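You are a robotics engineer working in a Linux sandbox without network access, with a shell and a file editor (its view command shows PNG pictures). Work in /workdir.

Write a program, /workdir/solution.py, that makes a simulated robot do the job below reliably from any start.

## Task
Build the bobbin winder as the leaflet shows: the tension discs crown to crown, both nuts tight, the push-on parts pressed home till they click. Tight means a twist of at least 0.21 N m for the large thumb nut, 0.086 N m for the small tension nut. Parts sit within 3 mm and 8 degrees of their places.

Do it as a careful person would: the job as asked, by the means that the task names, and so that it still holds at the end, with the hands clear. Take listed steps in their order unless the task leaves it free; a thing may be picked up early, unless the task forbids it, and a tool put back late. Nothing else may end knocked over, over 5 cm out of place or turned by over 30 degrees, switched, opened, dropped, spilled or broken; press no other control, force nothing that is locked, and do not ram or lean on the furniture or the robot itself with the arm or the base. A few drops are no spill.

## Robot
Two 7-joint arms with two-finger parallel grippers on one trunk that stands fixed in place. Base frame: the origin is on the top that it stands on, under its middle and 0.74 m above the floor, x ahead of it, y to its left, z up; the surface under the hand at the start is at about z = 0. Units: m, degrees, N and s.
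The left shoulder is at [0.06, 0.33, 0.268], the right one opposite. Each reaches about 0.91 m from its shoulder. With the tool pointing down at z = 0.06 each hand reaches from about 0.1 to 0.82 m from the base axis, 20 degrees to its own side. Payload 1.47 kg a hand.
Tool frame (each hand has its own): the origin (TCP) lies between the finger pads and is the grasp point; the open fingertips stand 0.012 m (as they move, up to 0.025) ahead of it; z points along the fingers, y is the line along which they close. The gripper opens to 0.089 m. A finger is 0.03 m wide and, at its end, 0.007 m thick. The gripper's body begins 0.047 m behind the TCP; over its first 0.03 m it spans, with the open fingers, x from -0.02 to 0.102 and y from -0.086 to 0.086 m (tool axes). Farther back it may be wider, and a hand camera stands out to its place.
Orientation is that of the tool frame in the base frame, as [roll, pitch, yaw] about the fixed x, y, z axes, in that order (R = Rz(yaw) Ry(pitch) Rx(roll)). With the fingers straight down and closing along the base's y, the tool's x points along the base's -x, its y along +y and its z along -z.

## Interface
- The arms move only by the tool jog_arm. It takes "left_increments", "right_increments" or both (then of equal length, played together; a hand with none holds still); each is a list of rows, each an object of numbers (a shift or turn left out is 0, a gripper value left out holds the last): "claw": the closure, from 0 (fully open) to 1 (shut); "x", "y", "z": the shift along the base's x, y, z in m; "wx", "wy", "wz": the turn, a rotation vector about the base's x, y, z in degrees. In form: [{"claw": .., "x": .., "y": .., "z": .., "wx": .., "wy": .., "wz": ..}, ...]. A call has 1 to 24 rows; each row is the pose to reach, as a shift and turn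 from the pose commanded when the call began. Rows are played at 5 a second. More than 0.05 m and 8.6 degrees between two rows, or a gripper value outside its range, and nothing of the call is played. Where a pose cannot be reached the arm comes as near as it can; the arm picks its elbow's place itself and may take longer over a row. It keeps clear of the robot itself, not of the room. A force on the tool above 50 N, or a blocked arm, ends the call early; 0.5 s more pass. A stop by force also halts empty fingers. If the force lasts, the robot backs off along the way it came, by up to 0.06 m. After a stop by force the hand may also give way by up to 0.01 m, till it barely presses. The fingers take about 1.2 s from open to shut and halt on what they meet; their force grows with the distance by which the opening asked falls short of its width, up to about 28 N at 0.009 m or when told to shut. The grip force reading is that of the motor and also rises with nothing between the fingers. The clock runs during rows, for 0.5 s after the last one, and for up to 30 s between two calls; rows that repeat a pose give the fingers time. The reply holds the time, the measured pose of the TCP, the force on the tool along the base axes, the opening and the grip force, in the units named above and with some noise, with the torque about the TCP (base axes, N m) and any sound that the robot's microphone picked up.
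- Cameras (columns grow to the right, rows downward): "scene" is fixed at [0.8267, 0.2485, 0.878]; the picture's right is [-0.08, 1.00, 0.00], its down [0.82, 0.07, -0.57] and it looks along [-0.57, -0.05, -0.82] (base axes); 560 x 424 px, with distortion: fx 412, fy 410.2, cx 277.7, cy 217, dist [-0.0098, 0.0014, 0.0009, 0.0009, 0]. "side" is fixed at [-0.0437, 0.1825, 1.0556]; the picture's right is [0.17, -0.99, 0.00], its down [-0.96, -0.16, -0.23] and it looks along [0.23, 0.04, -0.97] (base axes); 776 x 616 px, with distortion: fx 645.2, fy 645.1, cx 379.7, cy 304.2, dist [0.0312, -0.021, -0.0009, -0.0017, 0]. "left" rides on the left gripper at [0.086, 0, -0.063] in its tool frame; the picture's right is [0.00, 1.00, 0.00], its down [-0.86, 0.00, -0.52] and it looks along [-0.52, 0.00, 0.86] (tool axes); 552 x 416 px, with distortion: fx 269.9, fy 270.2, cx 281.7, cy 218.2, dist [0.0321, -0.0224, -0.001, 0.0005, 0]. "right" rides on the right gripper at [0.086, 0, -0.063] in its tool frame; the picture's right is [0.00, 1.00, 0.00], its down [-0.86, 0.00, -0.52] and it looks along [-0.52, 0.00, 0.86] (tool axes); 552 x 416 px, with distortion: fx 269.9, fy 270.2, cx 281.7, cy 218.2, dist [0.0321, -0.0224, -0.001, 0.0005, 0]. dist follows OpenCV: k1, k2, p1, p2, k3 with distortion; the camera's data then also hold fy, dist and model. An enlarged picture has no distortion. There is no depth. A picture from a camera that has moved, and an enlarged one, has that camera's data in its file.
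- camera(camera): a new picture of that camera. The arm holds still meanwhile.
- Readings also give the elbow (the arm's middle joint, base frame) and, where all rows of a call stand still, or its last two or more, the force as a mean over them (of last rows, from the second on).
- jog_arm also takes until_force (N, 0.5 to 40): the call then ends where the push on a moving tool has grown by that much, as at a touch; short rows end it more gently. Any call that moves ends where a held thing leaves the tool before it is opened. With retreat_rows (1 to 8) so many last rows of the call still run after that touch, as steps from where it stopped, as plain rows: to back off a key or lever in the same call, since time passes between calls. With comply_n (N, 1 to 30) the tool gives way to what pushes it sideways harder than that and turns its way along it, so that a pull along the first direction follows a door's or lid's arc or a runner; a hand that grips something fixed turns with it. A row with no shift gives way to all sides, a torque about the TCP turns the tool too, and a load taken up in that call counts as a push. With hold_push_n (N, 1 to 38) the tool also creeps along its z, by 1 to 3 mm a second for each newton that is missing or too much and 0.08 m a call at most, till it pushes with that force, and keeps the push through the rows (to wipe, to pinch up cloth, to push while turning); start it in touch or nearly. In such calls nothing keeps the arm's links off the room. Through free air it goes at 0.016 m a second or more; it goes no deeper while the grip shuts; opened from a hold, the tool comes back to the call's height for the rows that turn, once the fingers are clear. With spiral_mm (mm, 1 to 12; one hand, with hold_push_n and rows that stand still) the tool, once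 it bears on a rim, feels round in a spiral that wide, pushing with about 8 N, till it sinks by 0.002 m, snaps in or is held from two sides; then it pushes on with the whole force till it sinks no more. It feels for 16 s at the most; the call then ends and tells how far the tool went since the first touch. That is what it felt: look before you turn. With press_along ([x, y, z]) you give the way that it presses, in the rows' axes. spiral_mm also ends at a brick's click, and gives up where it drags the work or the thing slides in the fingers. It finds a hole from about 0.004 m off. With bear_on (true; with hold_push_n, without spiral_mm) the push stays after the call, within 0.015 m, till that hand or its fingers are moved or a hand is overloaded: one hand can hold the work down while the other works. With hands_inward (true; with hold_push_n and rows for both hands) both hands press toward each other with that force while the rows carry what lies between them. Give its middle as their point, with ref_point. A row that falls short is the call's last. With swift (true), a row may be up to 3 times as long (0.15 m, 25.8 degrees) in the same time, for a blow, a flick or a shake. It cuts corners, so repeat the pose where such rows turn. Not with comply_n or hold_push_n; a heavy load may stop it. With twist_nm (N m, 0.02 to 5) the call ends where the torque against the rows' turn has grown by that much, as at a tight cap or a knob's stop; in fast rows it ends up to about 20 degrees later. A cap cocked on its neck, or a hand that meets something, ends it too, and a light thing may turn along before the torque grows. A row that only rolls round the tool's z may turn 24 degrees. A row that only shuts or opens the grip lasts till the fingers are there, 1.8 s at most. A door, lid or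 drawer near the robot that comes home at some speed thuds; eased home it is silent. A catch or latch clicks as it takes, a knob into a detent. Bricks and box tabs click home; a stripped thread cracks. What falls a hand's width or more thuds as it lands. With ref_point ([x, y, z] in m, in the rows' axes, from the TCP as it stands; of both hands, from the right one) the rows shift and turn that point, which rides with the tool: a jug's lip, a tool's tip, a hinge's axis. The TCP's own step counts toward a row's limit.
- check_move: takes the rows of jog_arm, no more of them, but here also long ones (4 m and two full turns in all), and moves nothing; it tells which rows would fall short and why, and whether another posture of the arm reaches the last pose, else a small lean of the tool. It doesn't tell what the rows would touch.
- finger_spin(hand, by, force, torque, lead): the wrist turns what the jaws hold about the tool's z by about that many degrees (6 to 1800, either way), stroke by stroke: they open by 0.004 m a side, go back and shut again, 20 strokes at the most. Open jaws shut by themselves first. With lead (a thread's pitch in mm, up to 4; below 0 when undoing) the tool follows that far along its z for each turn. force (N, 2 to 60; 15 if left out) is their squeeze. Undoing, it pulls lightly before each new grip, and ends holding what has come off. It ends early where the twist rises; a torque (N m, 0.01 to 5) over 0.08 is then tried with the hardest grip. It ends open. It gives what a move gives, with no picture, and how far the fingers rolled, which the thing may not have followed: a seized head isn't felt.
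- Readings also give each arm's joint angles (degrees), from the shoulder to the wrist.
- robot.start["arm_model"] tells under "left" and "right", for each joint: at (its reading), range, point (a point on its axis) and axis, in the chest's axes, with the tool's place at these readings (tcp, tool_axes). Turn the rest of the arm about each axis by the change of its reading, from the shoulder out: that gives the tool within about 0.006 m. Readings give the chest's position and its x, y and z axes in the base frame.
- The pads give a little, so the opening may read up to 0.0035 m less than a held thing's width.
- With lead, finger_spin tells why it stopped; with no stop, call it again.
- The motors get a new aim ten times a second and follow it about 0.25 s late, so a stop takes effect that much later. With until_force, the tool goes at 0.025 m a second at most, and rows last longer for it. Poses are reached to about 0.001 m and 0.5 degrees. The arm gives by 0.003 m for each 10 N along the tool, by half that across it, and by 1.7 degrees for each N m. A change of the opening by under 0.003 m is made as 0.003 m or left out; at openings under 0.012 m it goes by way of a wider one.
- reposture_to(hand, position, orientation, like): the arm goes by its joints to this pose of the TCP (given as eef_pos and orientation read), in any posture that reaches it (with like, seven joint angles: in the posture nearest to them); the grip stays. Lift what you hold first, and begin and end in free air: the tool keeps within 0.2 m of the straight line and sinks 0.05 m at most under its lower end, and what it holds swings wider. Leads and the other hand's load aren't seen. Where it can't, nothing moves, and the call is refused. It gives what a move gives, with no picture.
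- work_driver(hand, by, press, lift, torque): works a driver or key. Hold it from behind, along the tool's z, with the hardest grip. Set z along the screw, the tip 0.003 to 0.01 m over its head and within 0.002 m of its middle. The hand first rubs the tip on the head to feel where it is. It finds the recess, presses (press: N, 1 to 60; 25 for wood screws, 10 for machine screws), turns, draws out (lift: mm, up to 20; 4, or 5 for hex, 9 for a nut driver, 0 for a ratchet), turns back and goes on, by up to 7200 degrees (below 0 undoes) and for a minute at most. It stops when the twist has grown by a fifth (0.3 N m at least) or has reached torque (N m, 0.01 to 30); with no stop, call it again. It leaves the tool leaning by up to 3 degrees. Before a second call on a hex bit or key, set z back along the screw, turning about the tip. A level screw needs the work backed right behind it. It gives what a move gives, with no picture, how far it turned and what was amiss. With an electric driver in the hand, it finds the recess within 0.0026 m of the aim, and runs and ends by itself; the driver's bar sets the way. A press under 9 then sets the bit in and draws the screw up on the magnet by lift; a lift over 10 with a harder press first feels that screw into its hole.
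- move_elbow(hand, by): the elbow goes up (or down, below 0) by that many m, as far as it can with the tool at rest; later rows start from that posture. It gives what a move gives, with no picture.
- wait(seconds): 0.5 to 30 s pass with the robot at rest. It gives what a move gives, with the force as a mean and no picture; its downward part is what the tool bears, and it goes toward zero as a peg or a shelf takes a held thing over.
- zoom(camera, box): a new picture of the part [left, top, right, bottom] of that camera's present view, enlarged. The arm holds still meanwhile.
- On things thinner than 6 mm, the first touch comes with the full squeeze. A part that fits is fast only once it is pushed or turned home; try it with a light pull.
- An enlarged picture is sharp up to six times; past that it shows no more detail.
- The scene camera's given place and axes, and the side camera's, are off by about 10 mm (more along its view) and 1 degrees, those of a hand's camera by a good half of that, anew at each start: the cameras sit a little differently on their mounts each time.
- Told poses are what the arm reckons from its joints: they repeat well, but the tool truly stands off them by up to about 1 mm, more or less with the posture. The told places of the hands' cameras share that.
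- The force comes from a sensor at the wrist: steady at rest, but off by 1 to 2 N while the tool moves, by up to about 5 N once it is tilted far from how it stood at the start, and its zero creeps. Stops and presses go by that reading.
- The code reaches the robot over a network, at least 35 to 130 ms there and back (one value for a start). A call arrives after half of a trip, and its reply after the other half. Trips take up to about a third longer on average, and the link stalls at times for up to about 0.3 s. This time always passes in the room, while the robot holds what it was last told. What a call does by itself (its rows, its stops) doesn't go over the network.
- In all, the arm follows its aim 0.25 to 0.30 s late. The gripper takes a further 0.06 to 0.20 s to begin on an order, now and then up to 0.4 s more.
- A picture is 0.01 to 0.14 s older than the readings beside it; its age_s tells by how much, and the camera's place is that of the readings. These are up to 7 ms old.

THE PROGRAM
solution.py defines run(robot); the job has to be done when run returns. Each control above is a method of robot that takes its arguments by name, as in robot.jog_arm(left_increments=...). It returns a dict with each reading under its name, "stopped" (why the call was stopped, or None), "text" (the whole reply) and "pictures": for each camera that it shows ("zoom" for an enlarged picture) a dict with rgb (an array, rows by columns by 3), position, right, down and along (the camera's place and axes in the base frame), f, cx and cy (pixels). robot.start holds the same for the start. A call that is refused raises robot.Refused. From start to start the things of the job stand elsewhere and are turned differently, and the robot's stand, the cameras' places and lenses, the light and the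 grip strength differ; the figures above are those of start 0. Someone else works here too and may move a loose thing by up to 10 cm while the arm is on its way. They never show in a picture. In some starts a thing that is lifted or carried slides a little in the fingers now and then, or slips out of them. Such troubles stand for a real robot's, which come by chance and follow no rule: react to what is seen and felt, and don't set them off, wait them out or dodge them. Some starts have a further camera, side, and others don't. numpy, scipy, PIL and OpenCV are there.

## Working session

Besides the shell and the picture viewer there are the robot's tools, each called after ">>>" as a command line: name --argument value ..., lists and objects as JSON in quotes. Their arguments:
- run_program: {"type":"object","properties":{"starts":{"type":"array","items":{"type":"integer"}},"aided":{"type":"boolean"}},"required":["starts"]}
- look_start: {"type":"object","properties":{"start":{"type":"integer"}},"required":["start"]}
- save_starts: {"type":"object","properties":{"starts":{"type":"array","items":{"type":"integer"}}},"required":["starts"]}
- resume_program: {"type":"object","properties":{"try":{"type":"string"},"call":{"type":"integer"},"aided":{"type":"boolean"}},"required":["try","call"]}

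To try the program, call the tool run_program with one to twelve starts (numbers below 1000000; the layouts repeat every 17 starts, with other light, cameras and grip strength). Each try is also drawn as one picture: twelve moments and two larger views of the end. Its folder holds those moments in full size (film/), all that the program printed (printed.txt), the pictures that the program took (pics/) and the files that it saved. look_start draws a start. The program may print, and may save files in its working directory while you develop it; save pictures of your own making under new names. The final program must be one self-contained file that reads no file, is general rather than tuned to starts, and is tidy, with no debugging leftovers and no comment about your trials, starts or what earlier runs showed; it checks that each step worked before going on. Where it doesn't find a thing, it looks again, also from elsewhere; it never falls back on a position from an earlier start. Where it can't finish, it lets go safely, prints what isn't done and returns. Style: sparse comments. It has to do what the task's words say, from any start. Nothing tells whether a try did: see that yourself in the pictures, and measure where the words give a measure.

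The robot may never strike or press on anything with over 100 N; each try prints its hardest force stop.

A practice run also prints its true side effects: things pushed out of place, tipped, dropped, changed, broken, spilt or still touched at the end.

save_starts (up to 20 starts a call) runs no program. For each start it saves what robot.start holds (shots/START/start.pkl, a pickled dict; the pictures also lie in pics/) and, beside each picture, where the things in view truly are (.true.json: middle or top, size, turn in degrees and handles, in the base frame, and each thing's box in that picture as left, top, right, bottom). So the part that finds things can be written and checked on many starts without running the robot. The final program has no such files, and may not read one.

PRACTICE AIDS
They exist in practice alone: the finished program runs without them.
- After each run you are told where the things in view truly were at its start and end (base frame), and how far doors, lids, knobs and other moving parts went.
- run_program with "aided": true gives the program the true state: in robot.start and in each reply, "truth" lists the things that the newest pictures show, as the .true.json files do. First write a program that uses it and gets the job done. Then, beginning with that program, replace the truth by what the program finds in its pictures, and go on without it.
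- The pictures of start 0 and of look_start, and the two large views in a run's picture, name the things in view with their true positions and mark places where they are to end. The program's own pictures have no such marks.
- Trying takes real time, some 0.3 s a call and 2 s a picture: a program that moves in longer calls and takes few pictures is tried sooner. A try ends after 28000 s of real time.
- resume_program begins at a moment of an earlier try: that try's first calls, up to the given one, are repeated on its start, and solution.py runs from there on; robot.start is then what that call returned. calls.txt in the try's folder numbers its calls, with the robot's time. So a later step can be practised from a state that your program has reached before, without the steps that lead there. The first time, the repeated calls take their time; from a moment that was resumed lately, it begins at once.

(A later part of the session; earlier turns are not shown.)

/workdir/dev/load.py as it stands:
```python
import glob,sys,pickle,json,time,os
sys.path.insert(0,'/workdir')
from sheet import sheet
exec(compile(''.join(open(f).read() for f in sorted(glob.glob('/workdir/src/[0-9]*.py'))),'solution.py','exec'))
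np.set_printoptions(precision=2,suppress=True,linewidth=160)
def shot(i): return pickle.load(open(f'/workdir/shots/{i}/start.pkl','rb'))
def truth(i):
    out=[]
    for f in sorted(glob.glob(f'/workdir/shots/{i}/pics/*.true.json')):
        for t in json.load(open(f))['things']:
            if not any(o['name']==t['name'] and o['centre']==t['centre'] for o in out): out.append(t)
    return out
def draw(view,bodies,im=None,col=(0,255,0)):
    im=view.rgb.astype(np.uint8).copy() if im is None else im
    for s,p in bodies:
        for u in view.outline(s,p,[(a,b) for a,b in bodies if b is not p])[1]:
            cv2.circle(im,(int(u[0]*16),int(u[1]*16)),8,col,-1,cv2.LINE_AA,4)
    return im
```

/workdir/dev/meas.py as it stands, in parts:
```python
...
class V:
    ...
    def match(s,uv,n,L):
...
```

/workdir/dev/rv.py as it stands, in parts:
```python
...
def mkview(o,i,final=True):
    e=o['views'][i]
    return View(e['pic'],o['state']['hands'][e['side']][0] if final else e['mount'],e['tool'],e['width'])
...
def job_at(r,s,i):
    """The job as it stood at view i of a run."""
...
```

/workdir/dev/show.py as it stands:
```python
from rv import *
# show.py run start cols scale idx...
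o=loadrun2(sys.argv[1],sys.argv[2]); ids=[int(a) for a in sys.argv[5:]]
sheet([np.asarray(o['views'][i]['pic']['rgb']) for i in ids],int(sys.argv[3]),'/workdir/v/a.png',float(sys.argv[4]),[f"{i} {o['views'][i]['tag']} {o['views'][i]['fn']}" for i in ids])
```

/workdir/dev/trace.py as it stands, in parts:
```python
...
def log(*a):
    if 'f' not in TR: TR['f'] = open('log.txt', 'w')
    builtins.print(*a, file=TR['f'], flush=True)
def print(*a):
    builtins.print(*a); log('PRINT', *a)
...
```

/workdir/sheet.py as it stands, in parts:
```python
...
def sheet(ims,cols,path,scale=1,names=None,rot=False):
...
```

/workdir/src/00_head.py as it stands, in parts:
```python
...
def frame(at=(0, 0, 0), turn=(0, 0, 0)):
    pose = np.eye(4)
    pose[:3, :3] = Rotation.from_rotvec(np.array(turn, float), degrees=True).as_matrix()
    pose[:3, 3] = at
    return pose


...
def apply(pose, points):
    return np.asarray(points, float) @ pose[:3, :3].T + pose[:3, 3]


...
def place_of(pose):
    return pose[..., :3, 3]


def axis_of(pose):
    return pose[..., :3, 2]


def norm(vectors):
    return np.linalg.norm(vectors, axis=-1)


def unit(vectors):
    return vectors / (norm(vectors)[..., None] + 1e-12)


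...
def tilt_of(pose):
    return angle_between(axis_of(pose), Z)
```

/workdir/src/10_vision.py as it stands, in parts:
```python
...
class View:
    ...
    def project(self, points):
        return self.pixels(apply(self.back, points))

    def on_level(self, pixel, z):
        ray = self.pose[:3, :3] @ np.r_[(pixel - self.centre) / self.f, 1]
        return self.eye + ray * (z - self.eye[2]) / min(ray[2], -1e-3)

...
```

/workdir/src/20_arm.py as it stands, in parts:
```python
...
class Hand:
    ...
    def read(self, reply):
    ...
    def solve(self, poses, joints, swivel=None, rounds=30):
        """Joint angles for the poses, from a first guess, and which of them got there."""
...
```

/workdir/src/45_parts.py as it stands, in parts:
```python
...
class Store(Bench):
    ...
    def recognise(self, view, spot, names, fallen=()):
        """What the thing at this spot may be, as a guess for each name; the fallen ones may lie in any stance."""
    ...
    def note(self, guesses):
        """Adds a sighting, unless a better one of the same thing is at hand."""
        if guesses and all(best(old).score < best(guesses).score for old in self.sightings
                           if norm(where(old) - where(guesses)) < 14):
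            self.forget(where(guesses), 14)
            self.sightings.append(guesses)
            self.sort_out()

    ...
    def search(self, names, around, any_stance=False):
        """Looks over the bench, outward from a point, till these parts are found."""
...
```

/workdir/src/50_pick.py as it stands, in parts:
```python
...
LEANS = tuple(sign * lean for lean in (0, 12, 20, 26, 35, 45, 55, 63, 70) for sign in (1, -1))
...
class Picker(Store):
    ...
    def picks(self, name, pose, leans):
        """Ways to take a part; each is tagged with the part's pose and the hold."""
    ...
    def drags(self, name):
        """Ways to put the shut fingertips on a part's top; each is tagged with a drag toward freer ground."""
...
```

View /workdir/v/a.png

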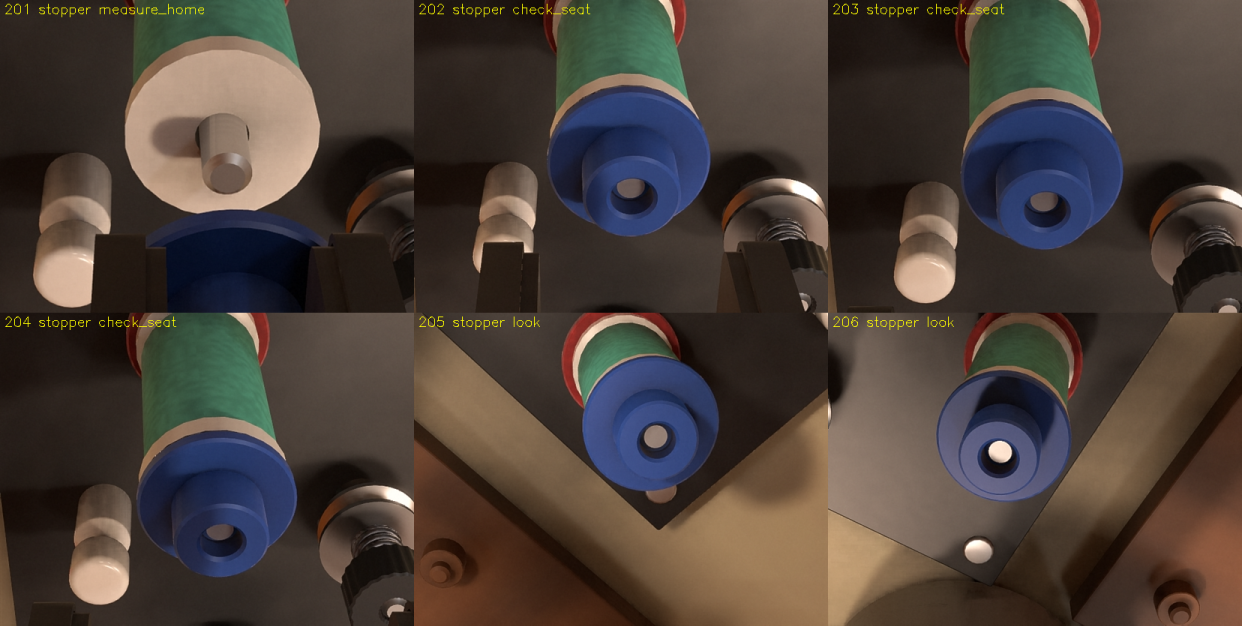

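```bash
cd /workdir; grep -B3 "^EASED stopper\|^PRESSED stopper" runs/061_start157/log.txt | cut -c1-175; cat > /tmp/t2.py <<'E'
import glob,re,numpy as np,collections
np.set_printoptions(precision=1,suppress=True,linewidth=200)
R=collections.defaultdict(list); C=collections.defaultdict(list)
arr=lambda s: np.array(s.split(),float)
for d in sorted(glob.glob('/workdir/runs/0[3-6]*/log.txt')):
    L=open(d).read().split('\n')
    for i,l in enumerate(L):
        m=re.match(r'(EASED|PRESSED) (.*?) h ',l)
        if m and 'jog_arm' in L[i-1] and 'ease h' in L[i-2]:
            a,b=[arr(re.search(r'-> \[(.*?)\]',L[k])[1]) for k in (i-3,i-1)] if '->' in L[i-3] else (np.zeros(3),)*2
            dr=arr(re.search(r'drift \[(.*?)\]',L[i-2])[1])
            R[m[1]+' '+m[2]].append((np.linalg.norm((b-a)[:2]),np.linalg.norm(dr)))
        m=re.match(r'CHECK (.*?) \[(.*?)\] (.*)',l)
        if m and float(m[3])>0.5 and any(x.startswith('=====') or 'is built' in x for x in L[i+1:i+2]): C[m[1]].append(arr(m[2])[2])
for k,v in R.items():
    v=np.array(v); print(k,len(v),'move',np.percentile(v[:,0],[50,90,100]),'drift',np.percentile(v[:,1],[50,90,100]))
for k,v in C.items(): print(k,len(v),np.percentile(v,[0,5,50,95,100]))
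E
python3 /tmp/t2.py
```

```text
  [1984.8] jog_arm left_increments:2r:x=0.15 y=-0.66 z=-1.95 wx=-0.07 wy=0.01 wz=-3.00 -> [127.2  46.6 108.2] w15.2 F [-1.7 -0.9 25.5]   | heard: snap
   ease h -1.18 off [ 1.23 -0.18] F [-1.5 -0.8 25.6] drift [-0.52  2.58] rot [-0.24  0.15 -0.02] w 15.2 
  [1986.2] jog_arm left_increments:4r:x=0.64 y=-3.93 z=13.55 wx=-0.83 wy=-0.21 wz=-0.01 -> [126.4  49.  108.6] w15.2 F [-1.2 -3.8 -1. ]   | 
EASED stopper h -1.18 way 10.5 lift 0.0 snaps 1
--
  [2016.8] jog_arm left_increments:2r:x=-0.10 y=0.27 z=-1.49 wx=0.06 wy=0.01 wz=-0.00 -> [126.9  45.  117.4] w0.0 F [ 2.  -1.4 41.3]   | 
   ease h -0.17 off [ 0.63 -2.4 ] F [ 2.  -1.4 41.6] drift [-1.38  3.  ] rot [-0.5 -0.1  0.1] w 0.0 stuck
  [2019.4] jog_arm left_increments:6r:x=1.62 y=-6.98 z=22.78 wx=-1.46 wy=-0.33 wz=0.00 -> [124.6  49.6 118.8] w8.0 F [ 0.1 -0.3  1.1]  stopped in row 6 (left hand): the held t
PRESSED stopper h 1.22 snaps 0
--
  [2051.1] jog_arm left_increments:2r:x=-0.12 y=0.30 z=-1.49 wx=0.06 wy=0.02 wz=-0.00 -> [126.7  47.4 117.9] w8.3 F [-0.1 -2.4 43. ]   | 
   ease h 0.33 off [0.21 0.48] F [-0.1 -2.4 42.9] drift [ 0.92 -3.  ] rot [0.6 0.4 0.1] w 8.3 stuck
  [2052.3] jog_arm left_increments:3r:x=1.69 y=-7.15 z=7.37 wx=-1.51 wy=-0.36 wz=0.00 -> [127.4  44.2 117.5] w8.0 F [ 0.3 -1.7 28.4]   | 
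PRESSED stopper h -0.08 snaps 0
EASED bush 85 move [0.2 0.6 1. ] drift [0.4 0.8 1.4]
EASED spindle 71 move [0.1 0.6 0.8] drift [0.4 0.7 1.5]
EASED tyre 74 move [0.5 1.4 1.7] drift [1.6 2.3 2.9]
PRESSED tyre 77 move [1.7 2.7 3.3] drift [2.3 3.1 3.8]
EASED bobbin 71 move [0.6 1.1 1.7] drift [0.4 0.7 0.9]
EASED wheel 77 move [0.5 1.2 2.1] drift [0.9 2.8 3.3]
PRESSED bush 11 move [0.4 1.5 1.8] drift [2.9 3.2 3.5]
EASED large nut 17 move [0.1 0.1 1.1] drift [0.5 1.1 2. ]
EASED knob 61 move [0.2 0.7 1.8] drift [0.4 0.7 1. ]
PRESSED knob 57 move [1.1 2.1 2.8] drift [0.8 1.5 2.1]
EASED lower disc 73 move [0.1 0.8 1.3] drift [0.4 0.7 1.9]
EASED upper disc 70 move [0.2 0.9 1.9] drift [0.4 0.7 1.3]
EASED spring 58 move [0.9 1.3 1.6] drift [0.4 0.7 1.2]
EASED guide post 68 move [0.9 1.2 1.4] drift [0.6 1.1 1.7]
EASED spool pin 82 move [0.3 0.9 2.9] drift [0.9 2.2 3.3]
EASED spool 67 move [0.6 1.1 1.4] drift [0.4 0.9 1.6]
EASED stopper 68 move [1.  1.7 4.2] drift [1.3 2.2 3. ]
PRESSED wheel 27 move [2.  3.1 4.5] drift [1.5 2.4 3.2]
EASED washer 21 move [0.6 1.1 1.4] drift [0.6 1.1 2.2]
EASED small nut 4 move [0.1 0.2 0.2] drift [0.4 0.6 0.6]
PRESSED guide post 1 move [2. 2. 2.] drift [1.3 1.3 1.3]
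EASED felt 1 move [1.1 1.1 1.1] drift [0.4 0.4 0.4]
PRESSED spool pin 1 move [1.6 1.6 1.6] drift [1.2 1.2 1.2]
PRESSED lower disc 1 move [1.4 1.4 1.4] drift [1. 1. 1.]
PRESSED stopper 2 move [4.2 5.  5.1] drift [3.2 3.3 3.3]
bush 86 [-0.5 -0.4 -0.1  0.5  2.1]
spindle 73 [-0.3 -0.2  0.   0.5  0.6]
tyre 69 [-0.1 -0.   0.1  0.2  0.4]
bobbin 71 [-0.8 -0.8 -0.3  0.2  1.2]
wheel 76 [-0.6 -0.2  0.6  1.9  2.2]
washer 71 [-1.1 -0.8 -0.1  0.7  2.4]
large nut 67 [-2.  -1.8 -1.2 -0.5  0.3]
knob 69 [-0.5 -0.3  0.4  0.8  0.9]
lower disc 72 [-0.3 -0.2  0.3  0.7  2.3]
upper disc 65 [-1.3 -0.8 -0.2  0.5  0.8]
spring 67 [-0.6 -0.5 -0.1  1.1  1.5]
small nut 69 [-0.5 -0.5 -0.2  0.   0.1]
guide post 68 [-0.8 -0.4  0.   0.8  1. ]
spool pin 66 [-0.2  0.   0.4  1.2  1.5]
felt 64 [-1.  -0.   0.7  1.5  2.1]
spool 66 [-0.2 -0.   0.5  1.3  1.3]
stopper 65 [-0.8  0.2  1.2  1.9  2.3]
```

```bash
cd /workdir; n=$(grep -n "slipped" runs/061_start140/log.txt | head -1| cut -d: -f1); sed -n "$((n-24)),$((n+45))p" runs/061_start140/log.txt | grep -v REFUSED | cut -c1-200
```

```text
  [618.2] reposture_to hand:right like:[67, 35, 40, 103, -43, 47, -113] -> [-34.9 265.   96.9] w39.3 F [-0.2  0.8 -0.4] dq 1.0  | 
  [620.1] reposture_to hand:right like:[76, 28, 33, 105, -29, 42, -133] -> [-88.2 257.5 131.9] w39.3 F [-0.3  0.4 -0.6] dq 2.0  | 
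  [621.3] reposture_to hand:right like:[88, 28, 17, 105, -21, 39, -136] -> [-63.2 257.1 102.6] w39.3 F [-0.3  0.7  0. ] dq 3.0  | 
  [622.3] reposture_to hand:right like:[93, 28, 10, 105, -16, 39, -137] -> [-49.2 260.   95.7] w39.3 F [-0.1  0.6 -0.1] dq 3.0  | 
  [624.7] reposture_to hand:right like:[90, 26, 14, 104, -17, 42, -137] -> [-49.4 260.3 120. ] w39.3 F [-0.2  0.7 -0.3] dq 3.0  | 
  [626.1] reposture_to hand:right like:[68, 36, 40, 100, -43, 50, -104] -> [-36.9 266.6  96.4] w39.3 F [-0.3  0.1  0. ] dq 0.0  | 
  [627.4] wait seconds:0.5 -> [-36.8 266.6  96.6] w39.3 F [-0.1  0.5 -0.3]   | 
  view 107 right at [-28. 277.   8.] 52.800000000000004
   seen [-28. 277.   8.] [('large nut', 76, np.float64(0.69), 0, [-28.6, 277.4, 8.4])]
PICK large nut right cost 14.7 lean 12 off [-0.26 -0.02 -0.  ] [ 0. -0.  0.] grip [-7.13  0.   30.49]
  [628.8] jog_arm right_increments:2r:x=-0.26 y=-0.02 z=-45.79 wx=0.00 wy=-0.00 -> [-36.8 266.6  50.2] w39.3 F [-0.3  0.7 -0.1]   | 
  [630.4] jog_arm right_increments:5r:z=-19.21 until_force:4 -> [-36.9 267.   31. ] w39.3 F [-0.1  0.3 -0.1]   | 
  [632.2] jog_arm right_increments:6r:z=-5.80 until_force:3 -> [-36.8 267.1  27. ] w39.3 F [-0.3  0.8  0.2]  stopped in row 6 (right hand): the force on the tool changed by as much as was asked; the  
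  [633.1] jog_arm right_increments:1r:z=1.20 -> [-36.8 267.   28. ] w39.3 F [-0.5  0.7 -0.2]   | 
  [634.9] jog_arm right_increments:3r:claw=1.00 -> [-36.8 267.   28. ] w26.9 F [-0.4  0.4 -0.2]   | 
  [635.9] wait seconds:0.5 -> [-36.8 267.   28. ] w26.9 F [-0.3  0.5 -0.2]   | 
  view 108 right at [-29. 278.   8.] 50.0
GRIP large nut rest [-0.05  0.09  0.06 -0.05  0.39  0.26] 0.69
  [637.1] jog_arm right_increments:2r:z=6.00 -> [-36.7 266.8  33.8] w26.9 F [ 0.2  0.4 -0.6]   | 
  [638.3] jog_arm right_increments:2r:z=62.15 -> [-36.9 266.8  96.1] w0.0 F [ 0.   0.5 -0.2]  stopped in row 2 (right hand): the held thing left the tool; the commanded pose is now the | 
PRINT Mishap: the large nut slipped out of the fingers.
MISHAP 638.3 the large nut slipped out of the fingers
  [640.0] jog_arm right_increments:2r:claw=0.56 -> [-36.8 266.8  96.1] w38.9 F [-0.2  0.5  0. ]   | 
  [641.8] reposture_to hand:left like:[129, -52, -33, 115, -27, 110, 128] -> [194.4  96.3 419.7] w27.9 F [0.1 0.  0.5] dq 6.0  | 
  [643.8] reposture_to hand:right like:[74, 31, 34, 101, -5, 61, -117] -> [-110.2  183.6  109.4] w38.9 F [0.  0.7 0.1] dq 2.0  | 
  [645.4] reposture_to hand:right like:[101, 17, 0, 91, 0, 72, -154] -> [-44. 221. 253.] w38.9 F [ 0.1  0.5 -0.2] dq 4.0  | 
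  [647.2] jog_arm right_increments:2r:claw=0.00 -> [-43.9 221.  252.5] w88.8 F [0.  0.4 0. ]   | 
  [648.3] wait seconds:0.5 -> [-43.9 221.1 252.5] w88.8 F [-0.1  0.3 -0.3]   | 
  view 109 right at [-29. 277.   8.] 300
  view 110 right at [ 60. 182.  20.] 80
   seen [ 60. 182.  20.] []
  view 111 right at [ 50. 168.  20.] 80
   seen [ 50. 168.  20.] []
  view 112 right at [ 64. 147.  20.] 80
   seen [ 64. 147.  20.] []
  [652.8] reposture_to hand:right like:[97, 11, 8, 100, 2, 71, -126] -> [-75.7 173.1 242.9] w88.8 F [-0.3  0.5 -0.4] dq 3.0  | 
  [654.7] reposture_to hand:right like:[73, -35, 6, 103, 4, 89, -144] -> [ 97.3   0.9 533.6] w88.8 F [-0.3  0.9 -0.4] dq 0.0  | 
  [657.2] reposture_to hand:right like:[0, -56, 0, 142, 0, 94, -90] -> [ 259.6 -330.   330. ] w88.8 F [0.  0.7 0.1] dq 0.0  | 
  [660.9] reposture_to hand:left like:[160, -71, 0, 159, 0, 91, -20] -> [-87.7 277.3 251.9] w27.9 F [ 0.  -0.1  0.3] dq 4.0  | 
  [662.9] jog_arm left_increments:2r:claw=0.00 -> [-87.6 277.3 252.2] w88.8 F [ 0.  -0.2  0.6]   | 
  [664.0] wait seconds:0.5 -> [-87.6 277.2 252.2] w88.8 F [-0.1 -0.2  0.6]   | 
  view 113 left at [-29. 277.   8.] 300
  view 114 left at [ 52. 166.   8.] 80
   seen [ 52. 166.   8.] []
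  view 115 left at [ 51. 133.   8.] 80
   seen [ 51. 133.   8.] []
  view 116 left at [ 53. 102.   8.] 80
   seen [ 53. 102.   8.] []
  [666.4] reposture_to hand:left like:[148, -58, 0, 155, 0, 82, -2] -> [-115.9  220.3  252.3] w88.8 F [0.  0.  0.6] dq 4.0  | 
  [667.4] wait seconds:0.5 -> [-115.9  220.3  252.4] w88.8 F [0.  0.1 0.2]   | 
  view 117 left at [-65. 250.   8.] 300
  view 118 left at [-48. 296.   8.] 80
   seen [-48. 296.   8.] [('large nut', 39, np.float64(0.49), 90, [-51.8, 296.4, 14.0])]
  view 119 left at [ 52. 168.   8.] 80
   seen [ 52. 168.   8.] []
  view 120 left at [ 53. 184.  20.] 80
   seen [ 53. 184.  20.] [('spring', 18, np.float64(0.44), 90, [50.0, 194.2, 18.3])]
  view 121 left at [ 51. 103.   8.] 80
   seen [ 51. 103.   8.] []
  view 122 left at [ 51. 130.   8.] 80
   seen [ 51. 130.   8.] []
  [670.0] reposture_to hand:left like:[151, -52, 0, 176, 5, 73, 14] -> [-62.5 285.4 103.9] w88.8 F [-0.4  0.   0.3] dq 3.0  | 
  [671.1] wait seconds:0.5 -> [-62.4 285.4 104.7] w88.8 F [-0.4 -0.3  0.3]   | 
  view 123 left at [-52. 296.  14.] 200
  view 124 left at [-52. 296.  14.] 52.800000000000004
   seen [-52. 296.  14.] [('large nut', 73, np.float64(0.68), 90, [-51.8, 296.6, 14.0])]
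```

```bash
cd /workdir/dev; OMP_NUM_THREADS=1 python3 show.py 61 140 2 0.8 105 108 117 123; sed -n 1,325p ../src/45_parts.py
```

```text
Guess = namedtuple('Guess', 'score share pose')
LYING = ('knob', 'guide post', 'spring')
SURE = 30


def best(guesses):
    return max(guesses.values(), key=lambda guess: guess.score)


def where(guesses):
    name = max(guesses, key=lambda name: guesses[name].score)
    return middle_of(name, guesses[name].pose)


def middle_of(name, pose):
    return apply(pose, PARTS[name].solid.middle)


def size_of(name):
    return max(2 * PARTS[name].solid.radius, PARTS[name].solid.height)


def swung(name, pose, x):
    """A part's pose, moved by x[:3] and turned about its middle by x[3:]."""
    middle = PARTS[name].solid.middle
    return shifted(pose @ frame(middle), x) @ frame(-middle)


def standing(solid, tilt, spot):
    """Poses of a body tilted like this, with its middle over a spot and its lowest point on the bench."""
    pose = frame(turn=tilt * Y) @ frame(-solid.middle)
    pose = raised(pose, -apply(pose, solid.outline @ [X, Z])[:, 2].min())
    return [frame(spot, yaw * Z) @ pose for yaw in YAWS[::3][:None if tilt > 1 else 1]]


def tipping(solid):
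    """The tilt below which a body no longer falls back onto its head."""
    tilts = range(round(tilt_of(solid.stances[-2])), 180)
    return max(tilts, key=lambda tilt: apply(standing(solid, tilt, Z)[0], solid.middle)[2])


def likelihood(solid, pose):
    """A round face looks alike at two tilts, so one at which the body can rest is to be preferred."""
    return 1 if any(abs(tilt_of(stance) - tilt_of(pose)) < 2 for stance in solid.stances) else 0.82


def crowned(view, pose):
    """From -1, for a disc's flat face with its even shade, to 1 for the highlights of a crown."""
    angles = np.radians(np.arange(0, 360, 10))
    rings = np.multiply.outer([6, 8.5, 11], np.c_[np.cos(angles), np.sin(angles), 0 * angles]) + 3 * Z
    light = np.log(view.sample(view.project(apply(pose, rings))) + 10)
    unrest = np.median(norm(light - np.roll(light, 3, 1))) * np.median(norm(light[0] - light[2]))
    return np.clip(np.log(unrest / 0.085 + 1e-6), -1, 1)


def find_on_crank(view, wheel, solid, lifts=(0,)):
    """How clearly a body shows at the crank's place on the wheel, and the wheel's pose that puts the crank there."""
    def turned(x):
        return wheel @ frame(turn=x[0] * Z) @ frame(x[1] * X)

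    def body(x):
        return solid, crank_of(turned(x)) @ frame(x[2] * Z)

    others = [(WHEEL, wheel)]
    rough = sorted(((angle, 0, lift) for angle in np.arange(-180, 180, 1.5) for lift in lifts),
                   key=lambda x: -np.prod(view.support(*body(x), others, 0.9)))
    fine = [fit(lambda x: [(view, *body(x))], x, [2, 0.7, 0.3 * len(lifts)], [1.5, 1, 0.6], others) for x in rough[:6]]
    x = max(fine, key=lambda x: view.support(*body(x), others, 0.35)[0])
    #L log('   crank', solid is KNOB, x, view.support(*body(x), others, 0.35))
    share, length = view.support(*body(x), others, 0.35)
    return (share - 0.35) * length, turned(x)


class Store(Bench):
    """Keeps track of the loose parts."""

    def __init__(self, robot):
        super().__init__(robot)
        self.sightings, self.loose, self.built, self.origins = [], {}, {}, {}

    def pose_of(self, name):
        return self.plate @ self.built[name] if name in self.built else self.loose.get(name, (None,))[-1]

    def sure_of(self, name):
        return name in self.loose and self.loose[name].score > SURE

    def known(self):
        return [name for name in PARTS if name in self.built or self.sure_of(name)]

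    def unbuilt(self):
        return [name for name in PARTS if name not in self.built and all(hand.held != name for hand in self.hands)]

    def support_under(self, point):
        """What a thing at this place rests on, and how high that is."""
        if 'wheel' in self.known() and 17 < norm((point - place_of(self.pose_of('wheel')))[:2]) < WHEEL.radius:
            return 'wheel', self.pose_of('wheel')[2, 3] + CRANK_FOOT
        for name, slab, pose in (('plate', PLATE, self.plate), ('board', BOARD, self.board)):
            if pose is not None and (abs(apply(inverse(pose), point)) < slab.half)[:2].all():
                return name, TOP
        return 'bench', 0

    def spots(self, view):
        """Places on the bench at which the picture shows something."""
        spots = []
        for pixel in round_spots(view, 7 * view.scale_at(view.on_level(view.size / 2, 0))):
            levels = [self.support_under(view.on_level(pixel, z + 8))[1] for z in (27, 11, 0)]
            spots.append(view.on_level(pixel, 8 + next(level for level, z in zip(levels, (25, 8, 0)) if level >= z)))
        spots = np.reshape(spots, (-1, 3))
        return spots[self.in_view(view, spots) & self.on_bench(spots)]

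    def stances(self, name, spot, any_stance):
        """Poses in which a part may rest near this spot, and how far it may be off them."""
        solid, (support, level) = PARTS[name].solid, self.support_under(spot)
        on_board, poses = support == 'board', []
        may_be_upset = any_stance and name not in REVERSIBLE and ('disc' not in name or name in self.last_seen)
        for pose in solid.stances:
            if pose[2, 2] > 0.99 or (pose[2, 2] < -0.99 and may_be_upset):
                poses.append(pose)
            elif abs(pose[2, 2]) < 0.99 and (any_stance or name in LYING):
                poses += [frame(turn=yaw * Z) @ pose for yaw in range(0, 360, 12 if solid.height > 30 else 20)]
        if on_board:
            poses.append(frame((-12 if name == 'spool pin' else 4) * Z))
        loose = on_board or any_stance
        if loose and solid.height < solid.radius:
            poses += [pose for tilt in ((8, 16, 26) if name == 'wheel' else [22]) for pose in standing(solid, tilt, -Z)]
        sigma = [3, 3, 3, 6, 6, 10] if loose else [3, 3, 0.4, 1, 1, 10]
        return [raised(pose, level + 4 * on_board) for pose in poses], sigma

    def appraise(self, view, name, pose, sigma):
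        """Fits a part to the picture and tells how well it explains what is seen."""
        solid = PARTS[name].solid
        pose = view.slide(solid, pose, 4)[1]
        x = fit(lambda x: [(view, solid, swung(name, pose, x))], np.zeros(6), sigma, [2, 1.2, 0.7, 0.4])
        pose = swung(name, pose, x)
        share, length = view.support(solid, pose)
        if length < 40:
            return Guess(0, 0, pose)
        tint = tint_match(name, view.colours_in(solid, pose), norm(view.eye - place_of(pose)))
        score = (length * (share - 0.3) - ((x / sigma)[2:5] ** 2).sum()) * (0.2 + 0.8 * tint)
        if name in ('lower disc', 'upper disc', 'washer'):
            upset = name != 'washer' and pose[2, 2] < 0
            sense = 1 if (name == 'lower disc') != upset else -1
            score *= min(1, 1 + 0.5 * sense * crowned(view, pose)) * (1 - 0.15 * upset)
        if name == 'spool pin' and abs(pose[2, 2]) < 0.5:  # any straight edge passes for its shaft
            collar_share, collar_length = view.support(PIN_COLLAR, pose, slack=0.5)
            score *= np.clip(4 * collar_share * min(1, collar_length / 50) - 0.8, 0, 1)
        return Guess(score, share * tint, pose)

    def recognise(self, view, spot, names, fallen=()):
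        """What the thing at this spot may be, as a guess for each name; the fallen ones may lie in any stance."""
        pixel, tries = view.project(spot), []
        patch = cv2.getRectSubPix(view.smooth, (int(36 * view.scale_at(spot)),) * 2, tuple(pixel))[::3, ::3]
        for name in names:
            solid = PARTS[name].solid
            if tint_match(name, patch, norm(view.eye - spot)) > 0.04:
                poses, sigma = self.stances(name, spot, name in fallen)
                middles, reach = [middle_of(name, pose) for pose in poses], min(26, 6 + size_of(name) / 2)
                slid = [view.slide(solid, moved(pose, view.on_level(pixel, middle[2]) - middle), reach)
                        for pose, middle in zip(poses, middles)]
                slid.sort(key=lambda entry: -entry[0] * likelihood(solid, entry[1]))
                tries += [(score, name, pose, sigma) for score, pose in slid[:2 + (name in fallen)]]
        tries.sort(key=lambda entry: -entry[0])
        guesses, ranks = {}, {}
        for score, name, pose, sigma in tries[:8 + 4 * bool(fallen)]:
            if score > max(8, 0.4 * tries[0][0]):
                guess = self.appraise(view, name, pose, sigma)
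                if guess.share > 0.4 and guess.score > max(12, ranks.get(name, 0)):
                    guess = guess._replace(pose=self.put_down(view, name, guess.pose))
                    rank = guess.score * likelihood(PARTS[name].solid, guess.pose)
                    if rank > ranks.get(name, 0):
                        guesses[name], ranks[name] = guess, rank
        #L log('   seen', spot.round(), [(n, round(g.score), round(g.share, 2), round(tilt_of(g.pose)), middle_of(n, g.pose).round(1).tolist()) for n, g in sorted(guesses.items(), key=lambda e: -e[1].score)[:3]])
        sight = np.c_[np.linspace(view.on_level(pixel, 0), view.on_level(pixel, 90), 60), np.zeros(60)]
        gaps = {name: distances(blocks_of(PARTS[name].solid, guesses[name].pose), sight).min() for name in guesses}
        nearest = min((gaps[name] for name in guesses if guesses[name].score > 0.7 * SURE), default=np.inf)
        return {name: guesses[name] for name in guesses if gaps[name] < max(nearest, 0) + 3}

    def put_down(self, view, name, pose):
        """A part's pose, put down on its support if the picture allows that."""
        solid, middle = PARTS[name].solid, middle_of(name, pose)
        stance = min(solid.stances, key=lambda stance: abs(tilt_of(stance) - tilt_of(pose)))
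        stance = frame(turn=heading(axis_of(pose)) * Z) @ (np.eye(4) if pose[2, 2] > 0.9 else stance)
        (support, level), rest = self.support_under(middle), middle_of(name, stance)
        levels = [level]
        if support == 'board' and abs(pose[2, 2]) > 0.9:
            levels = [TOP + PARTS[name].seat] if name == 'spool pin' else [level, PEG_SHOULDER]

        def fitted(height):
            start = moved(stance, view.on_level(view.project(middle), height + rest[2]) - rest)
            found = swung(name, start, fit(lambda x: [(view, solid, swung(name, start, x))], np.zeros(6),
                                           [1, 1, 0.02, 0.02, 0.02, 4], [1.2, 0.7, 0.4, 0.3]))
            to_peg = distances(self.things.get('pegs', ()), np.r_[found[:2, 3], TOP + 5, 0])
            unlikely = 0.2 * (to_peg > -3) if height == PEG_SHOULDER else 0.25 * (to_peg < 2 and name == 'washer')
            return view.support(solid, found, slack=0.15)[0] - unlikely, found

        resting = max(map(fitted, levels), key=lambda entry: entry[0])[1]
        askew = angle_between(axis_of(stance), axis_of(pose)) * (3 if name == 'wheel' else 1)
        above = (middle - middle_of(name, resting))[2]  # a dark chamfer makes a part look smaller, hence lower
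        off = max(askew / 7, max(above, -above / 2.5) / (3.5 * len(levels)))
        return resting if off < max(1, norm(view.eye - middle) / 130) else pose

    def forget(self, point, radius):
        self.sightings = [guesses for guesses in self.sightings if norm(where(guesses) - point) > radius]
        self.sort_out()

    def forget_part(self, name):
        self.sightings = [guesses for guesses in self.sightings if guesses.get(name, ()) is not self.loose.get(name)]
        self.sort_out()

    def note(self, guesses):
        """Adds a sighting, unless a better one of the same thing is at hand."""
        if guesses and all(best(old).score < best(guesses).score for old in self.sightings
                           if norm(where(old) - where(guesses)) < 14):
            self.forget(where(guesses), 14)
            self.sightings.append(guesses)
            self.sort_out()

    def sort_out(self):
        """Gives each name to one of the things seen, so that the scores add up to the most."""
        names = self.unbuilt()
        scores = np.array([[guesses.get(name, (0,))[0] for name in names] for guesses in self.sightings])
        scores = scores.reshape(len(self.sightings), len(names))
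        self.loose = {names[k]: self.sightings[i][names[k]] for i, k in zip(*linear_sum_assignment(scores, True))
                      if scores[i, k] > 0}
        for name in PARTS:
            pose = self.pose_of(name)
            bodies = [] if pose is None else bodies_of(name, pose)
            self.things[name] = [block for body in bodies for block in blocks_of(*body)]

    def taken(self, points):
        """How near these points come to something that is known."""
        blocks = [block for name in (*self.known(), 'axle', 'pin', 'post') for block in self.things[name]]
        marks = apply(self.plate, [*SCREWS, (*SITES['guide hole'], 0), (*SITES['spool hole'], 0),
                                   *(PLATE.half * [[1, 1, 0], [1, -1, 0], [-1, 1, 0], [-1, -1, 0]])])
        return min(distances(blocks, np.c_[points, 0 * points[:, 0]]).min(), norm(marks[:, None] - points).min() - 4)

    def scan(self, point, any_stance, wanted=None, yaw_costs=0):
        """Looks at the bench round a point and closer at all that is new there; returns the picture.

        A wanted part is also looked for right next to the things that are known."""
        hand, view = self.look(self.ready_hands(), point, 340, 300, yaw_costs=yaw_costs)
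        if view is None:
            return None
        self.find_board(view)
        for guesses in list(self.sightings):
            name = max(guesses, key=lambda name: guesses[name].score)
            if (self.in_view(view, where(guesses)[None])[0]
                    and view.support(PARTS[name].solid, guesses[name].pose, slack=2)[0] < 0.3):
                self.forget(where(guesses), 1)
        closer, fallen = None, [name for name in self.unbuilt() if any_stance and not self.sure_of(name)]
        for spot in self.spots(view) if 'wheel' in self.unbuilt() else ():
            if not self.sure_of('wheel'):
                self.note(self.recognise(view, spot, ['wheel'], fallen))
        for spot in self.spots(view):
            pixel = view.project(spot)
            new = self.taken(np.linspace(view.on_level(pixel, 0), view.on_level(pixel, 90), 40)) > 3
            if new or (wanted and not self.sure_of(wanted) and norm(spot - point) < 120):
                if closer is None or norm(closer.project(spot) - closer.size / 2) > 60 + 50 * (not new):
                    closer = self.zoom(hand, spot, 80)
                guesses = self.recognise(closer, spot, self.unbuilt() if new else [wanted], fallen)
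                if new or (guesses and self.taken(where(guesses)[None]) > 1):
                    self.note(guesses)
        return view

    def search(self, names, around, any_stance=False):
        """Looks over the bench, outward from a point, till these parts are found."""
        grid = np.mgrid[-480:481:20, -340:301:20, 8:9].reshape(3, -1).T
        unseen = apply(self.room, grid)
        unseen = unseen[self.on_bench(unseen)]
        for _ in range(16):
            if all(self.sure_of(name) for name in names) or not len(unseen):
                break
            worth = np.exp(-(norm(unseen - around) / 150) ** 1.5)
            apart = norm(unseen[:, None] - unseen)
            point = unseen[(np.exp(-(apart / 120) ** 2) @ worth).argmax()]
            view = self.scan(point, any_stance)
            seen = norm(unseen - point) < (70 if view is None else 30)
            unseen = unseen[~(seen if view is None else seen | self.in_view(view, unseen))]

    def find(self, name):
        """Looks for a part where it was last seen, from several sides, and then all over the bench."""
        around, crowding = self.last_seen.get(name, place_of(self.board if self.board is not None else self.plate)), 0
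        around = np.r_[around[:2], 8]
        for count in range(4):
            if count == 2:
                self.search([name], around, True)
            if self.sure_of(name):
                return
            view = self.scan(around, True, name if count else None, crowding)
            if view is not None:
                crowding = crowding + 5 * np.cos(np.radians(YAWS - heading(view.eye - around)) / 2) ** 4
        if name not in self.loose:
            raise Impasse(f'the {name} was not found')

    def survey(self):
        hand = retried(self.find_plate)
        retried(self.find_leaflet, hand)
        for each in (hand, self.other(hand)):
            retried(self.calibrate, each)
        if not self.ready_hands():
            raise Impasse('neither hand camera could be lined up with the base plate')
        self.set_plate(self.ready_hands()[0].plate)
        retried(self.scan, apply(self.plate, (PLATE.half[0] + 100, 0, 0)), False)
        retried(self.search, PARTS, place_of(self.plate))
        self.things['unseen'] = [box(frame(), (-900, -900, 0), (900, 900, 56))]

    def inspect(self, hand, name):
        """Measures a loose part from close by."""
        spot = middle_of(name, self.loose[name].pose)
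        view = self.zoom(hand, spot, 22 + 1.1 * size_of(name))
        fallen = name in self.last_seen or tilt_of(self.loose[name].pose) > 30
        guesses = self.recognise(view, spot, self.unbuilt(), [name] if fallen else [])
        self.forget_part(name)
        self.forget(spot, 14)
        self.note(guesses)
        if name not in guesses or self.loose.get(name) is not guesses[name] or guesses[name].score < 0.7 * SURE:
            self.last_seen[name] = spot
            raise Trouble(f'the {name} is not where it was')
        if name == 'wheel':
            pose = guesses[name].pose
            pose = frame(place_of(pose), turn_between(np.eye(4), find_on_crank(view, pose, CRANK_PIN)[1]))
            guesses[name] = guesses[name]._replace(pose=pose)
            self.sort_out()
```

View /workdir/v/a.png

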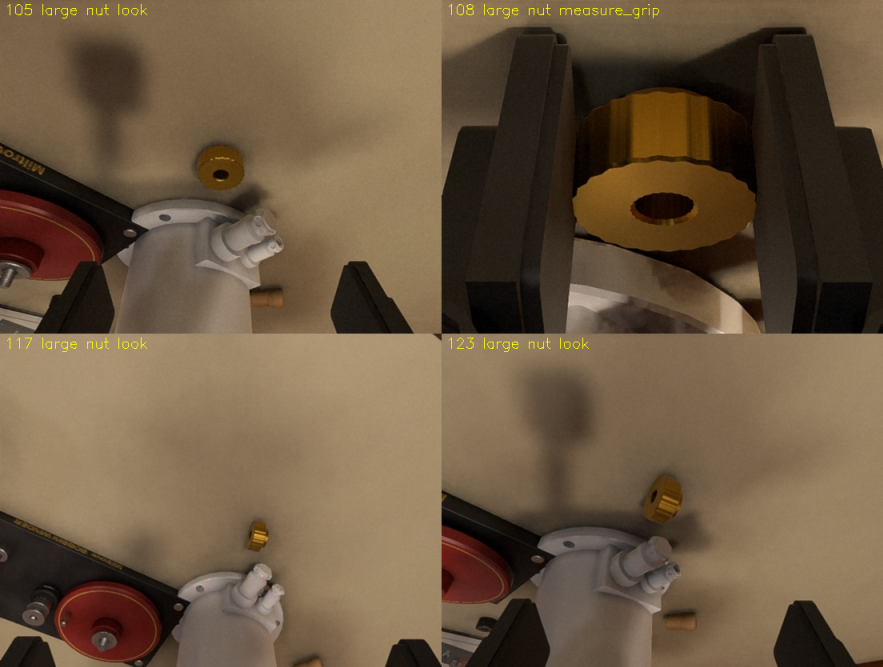

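```bash
cd /workdir/dev; cat > /tmp/t3.py <<'E'
from rv import *
o,j,h=job_at(61,140,124)
v=mkview(o,124); g=j.recognise(v,np.array([-52,296,14.]),['large nut'],['large nut']); j.note(g)
pose=j.loose['large nut'].pose; print(place_of(pose),axis_of(pose))
def report(tag):
    t=time.time()
    p=j.picks('large nut',pose,LEANS); d=j.drags('large nut')
    print(tag,len(p),[(x.hand.side,round(x.cost,1),round(180-tilt_of(x.pose))) for x in p[:4]],len(d),sorted(round(x.cost,1) for x in d)[:3],time.time()-t)
report('as is')
ims=[]
for i in (105,113,117,123):
    v=mkview(o,i); im=v.rgb.astype(np.uint8).copy()
    c=np.array([(x,y,z) for x in (-110,-50) for y in (-30,30) for z in (0,55)])+j.hands[0].foot
    P=v.project(c)
    for a in range(8):
        for b in (1,2,4):
            if not a&b: cv2.line(im,tuple(P[a].astype(int).tolist()),tuple(P[a|b].astype(int).tolist()),(0,255,0),1)
    ims.append(im)
sheet(ims,2,'/workdir/v/a.png',1.0,['105','113','117','123'])
feet=j.things['feet']
j.things['feet']=[b for k,b in enumerate(feet) if k%3!=2]; report('no box')
E
OMP_NUM_THREADS=1 PYTHONPATH=.:$PYTHONPATH python3 /tmp/t3.py
```

```text
[-54.07 304.65  14.  ] [ 0.28 -0.96 -0.  ]
as is 0 [] 0 [] 0.9121677875518799
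no box 134 [('left', np.float64(14.9), 47), ('left', np.float64(15.0), 47), ('left', np.float64(15.5), 38), ('left', np.float64(15.6), 38)] 521 [np.float64(4.2), np.float64(4.2), np.float64(4.3)] 2.7327005863189697
```

View /workdir/v/a.png

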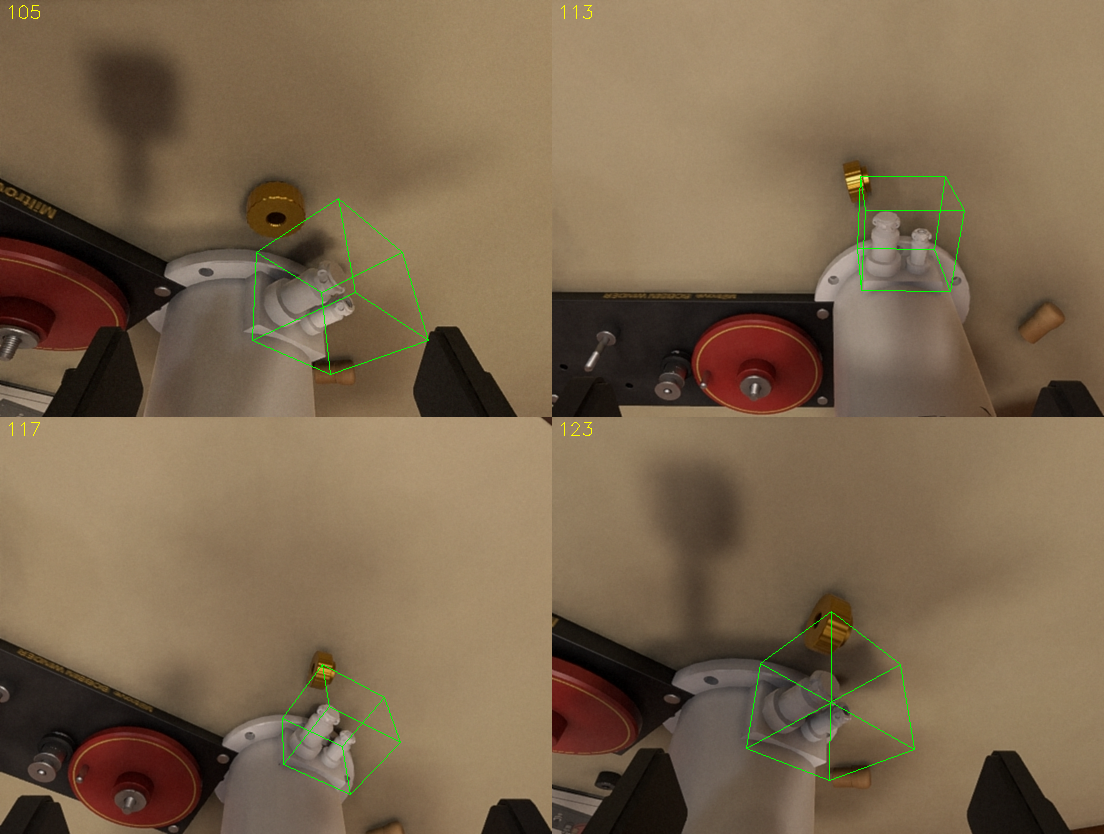

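```bash
cd /workdir/dev; cat > /tmp/t4.py <<'E'
from rv import *
o,j,h=job_at(61,140,124)
V={i:mkview(o,i) for i in (105,113,117,123)}
def tri(obs):
    A=np.zeros((3,3)); b=np.zeros(3)
    for i,p in obs.items():
        v=V[i]; d=unit(v.on_level(np.array(p,float),0)-v.eye); M=np.eye(3)-np.outer(d,d); A+=M; b+=M@v.eye
    x=np.linalg.solve(A,b); return x-j.hands[0].foot,[norm(V[i].project(x)-p).round(1) for i,p in obs.items()]
print(tri({113:(334,217),117:(328,296),123:(269,270),105:(329,277)}))
print(tri({113:(370,234),117:(347,322),123:(288,299),105:(346,308)}))
print(tri({113:(330,268),117:(309,335),123:(232,299),105:(284,306)}))
ims=[]
base=frame((-50,0,34),-60*Y)
for i,v in V.items():
    im=cv2.resize(v.rgb.astype(np.uint8),None,fx=2.5,fy=2.5,interpolation=cv2.INTER_CUBIC)
    for y,r,L in ((-11,13,48),(15,10,40)):
        for z in (0,L):
            c=apply(base,[(r*np.cos(a),y+r*np.sin(a),z) for a in np.linspace(0,6.28,30)])+j.hands[0].foot
            cv2.polylines(im,[(v.project(c)*2.5).astype(np.int32)],True,(0,255,0),1)
    c=(v.project(j.hands[0].foot+[-70,0,40])*2.5).astype(int)
    ims.append(im[c[1]-180:c[1]+180,c[0]-220:c[0]+220])
sheet(ims,2,'/workdir/v/a.png',1.0,['105','113','117','123'])
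E
OMP_NUM_THREADS=1 PYTHONPATH=.:$PYTHONPATH python3 /tmp/t4.py
```

```text
(array([-89.56, -14.62,  28.45]), [np.float64(3.9), np.float64(0.7), np.float64(3.1), np.float64(3.1)])
(array([-79.02,  10.59,  31.27]), [np.float64(2.8), np.float64(0.7), np.float64(2.4), np.float64(1.3)])
(array([-53.86, -11.56,  31.13]), [np.float64(3.6), np.float64(4.4), np.float64(1.3), np.float64(2.6)])
```

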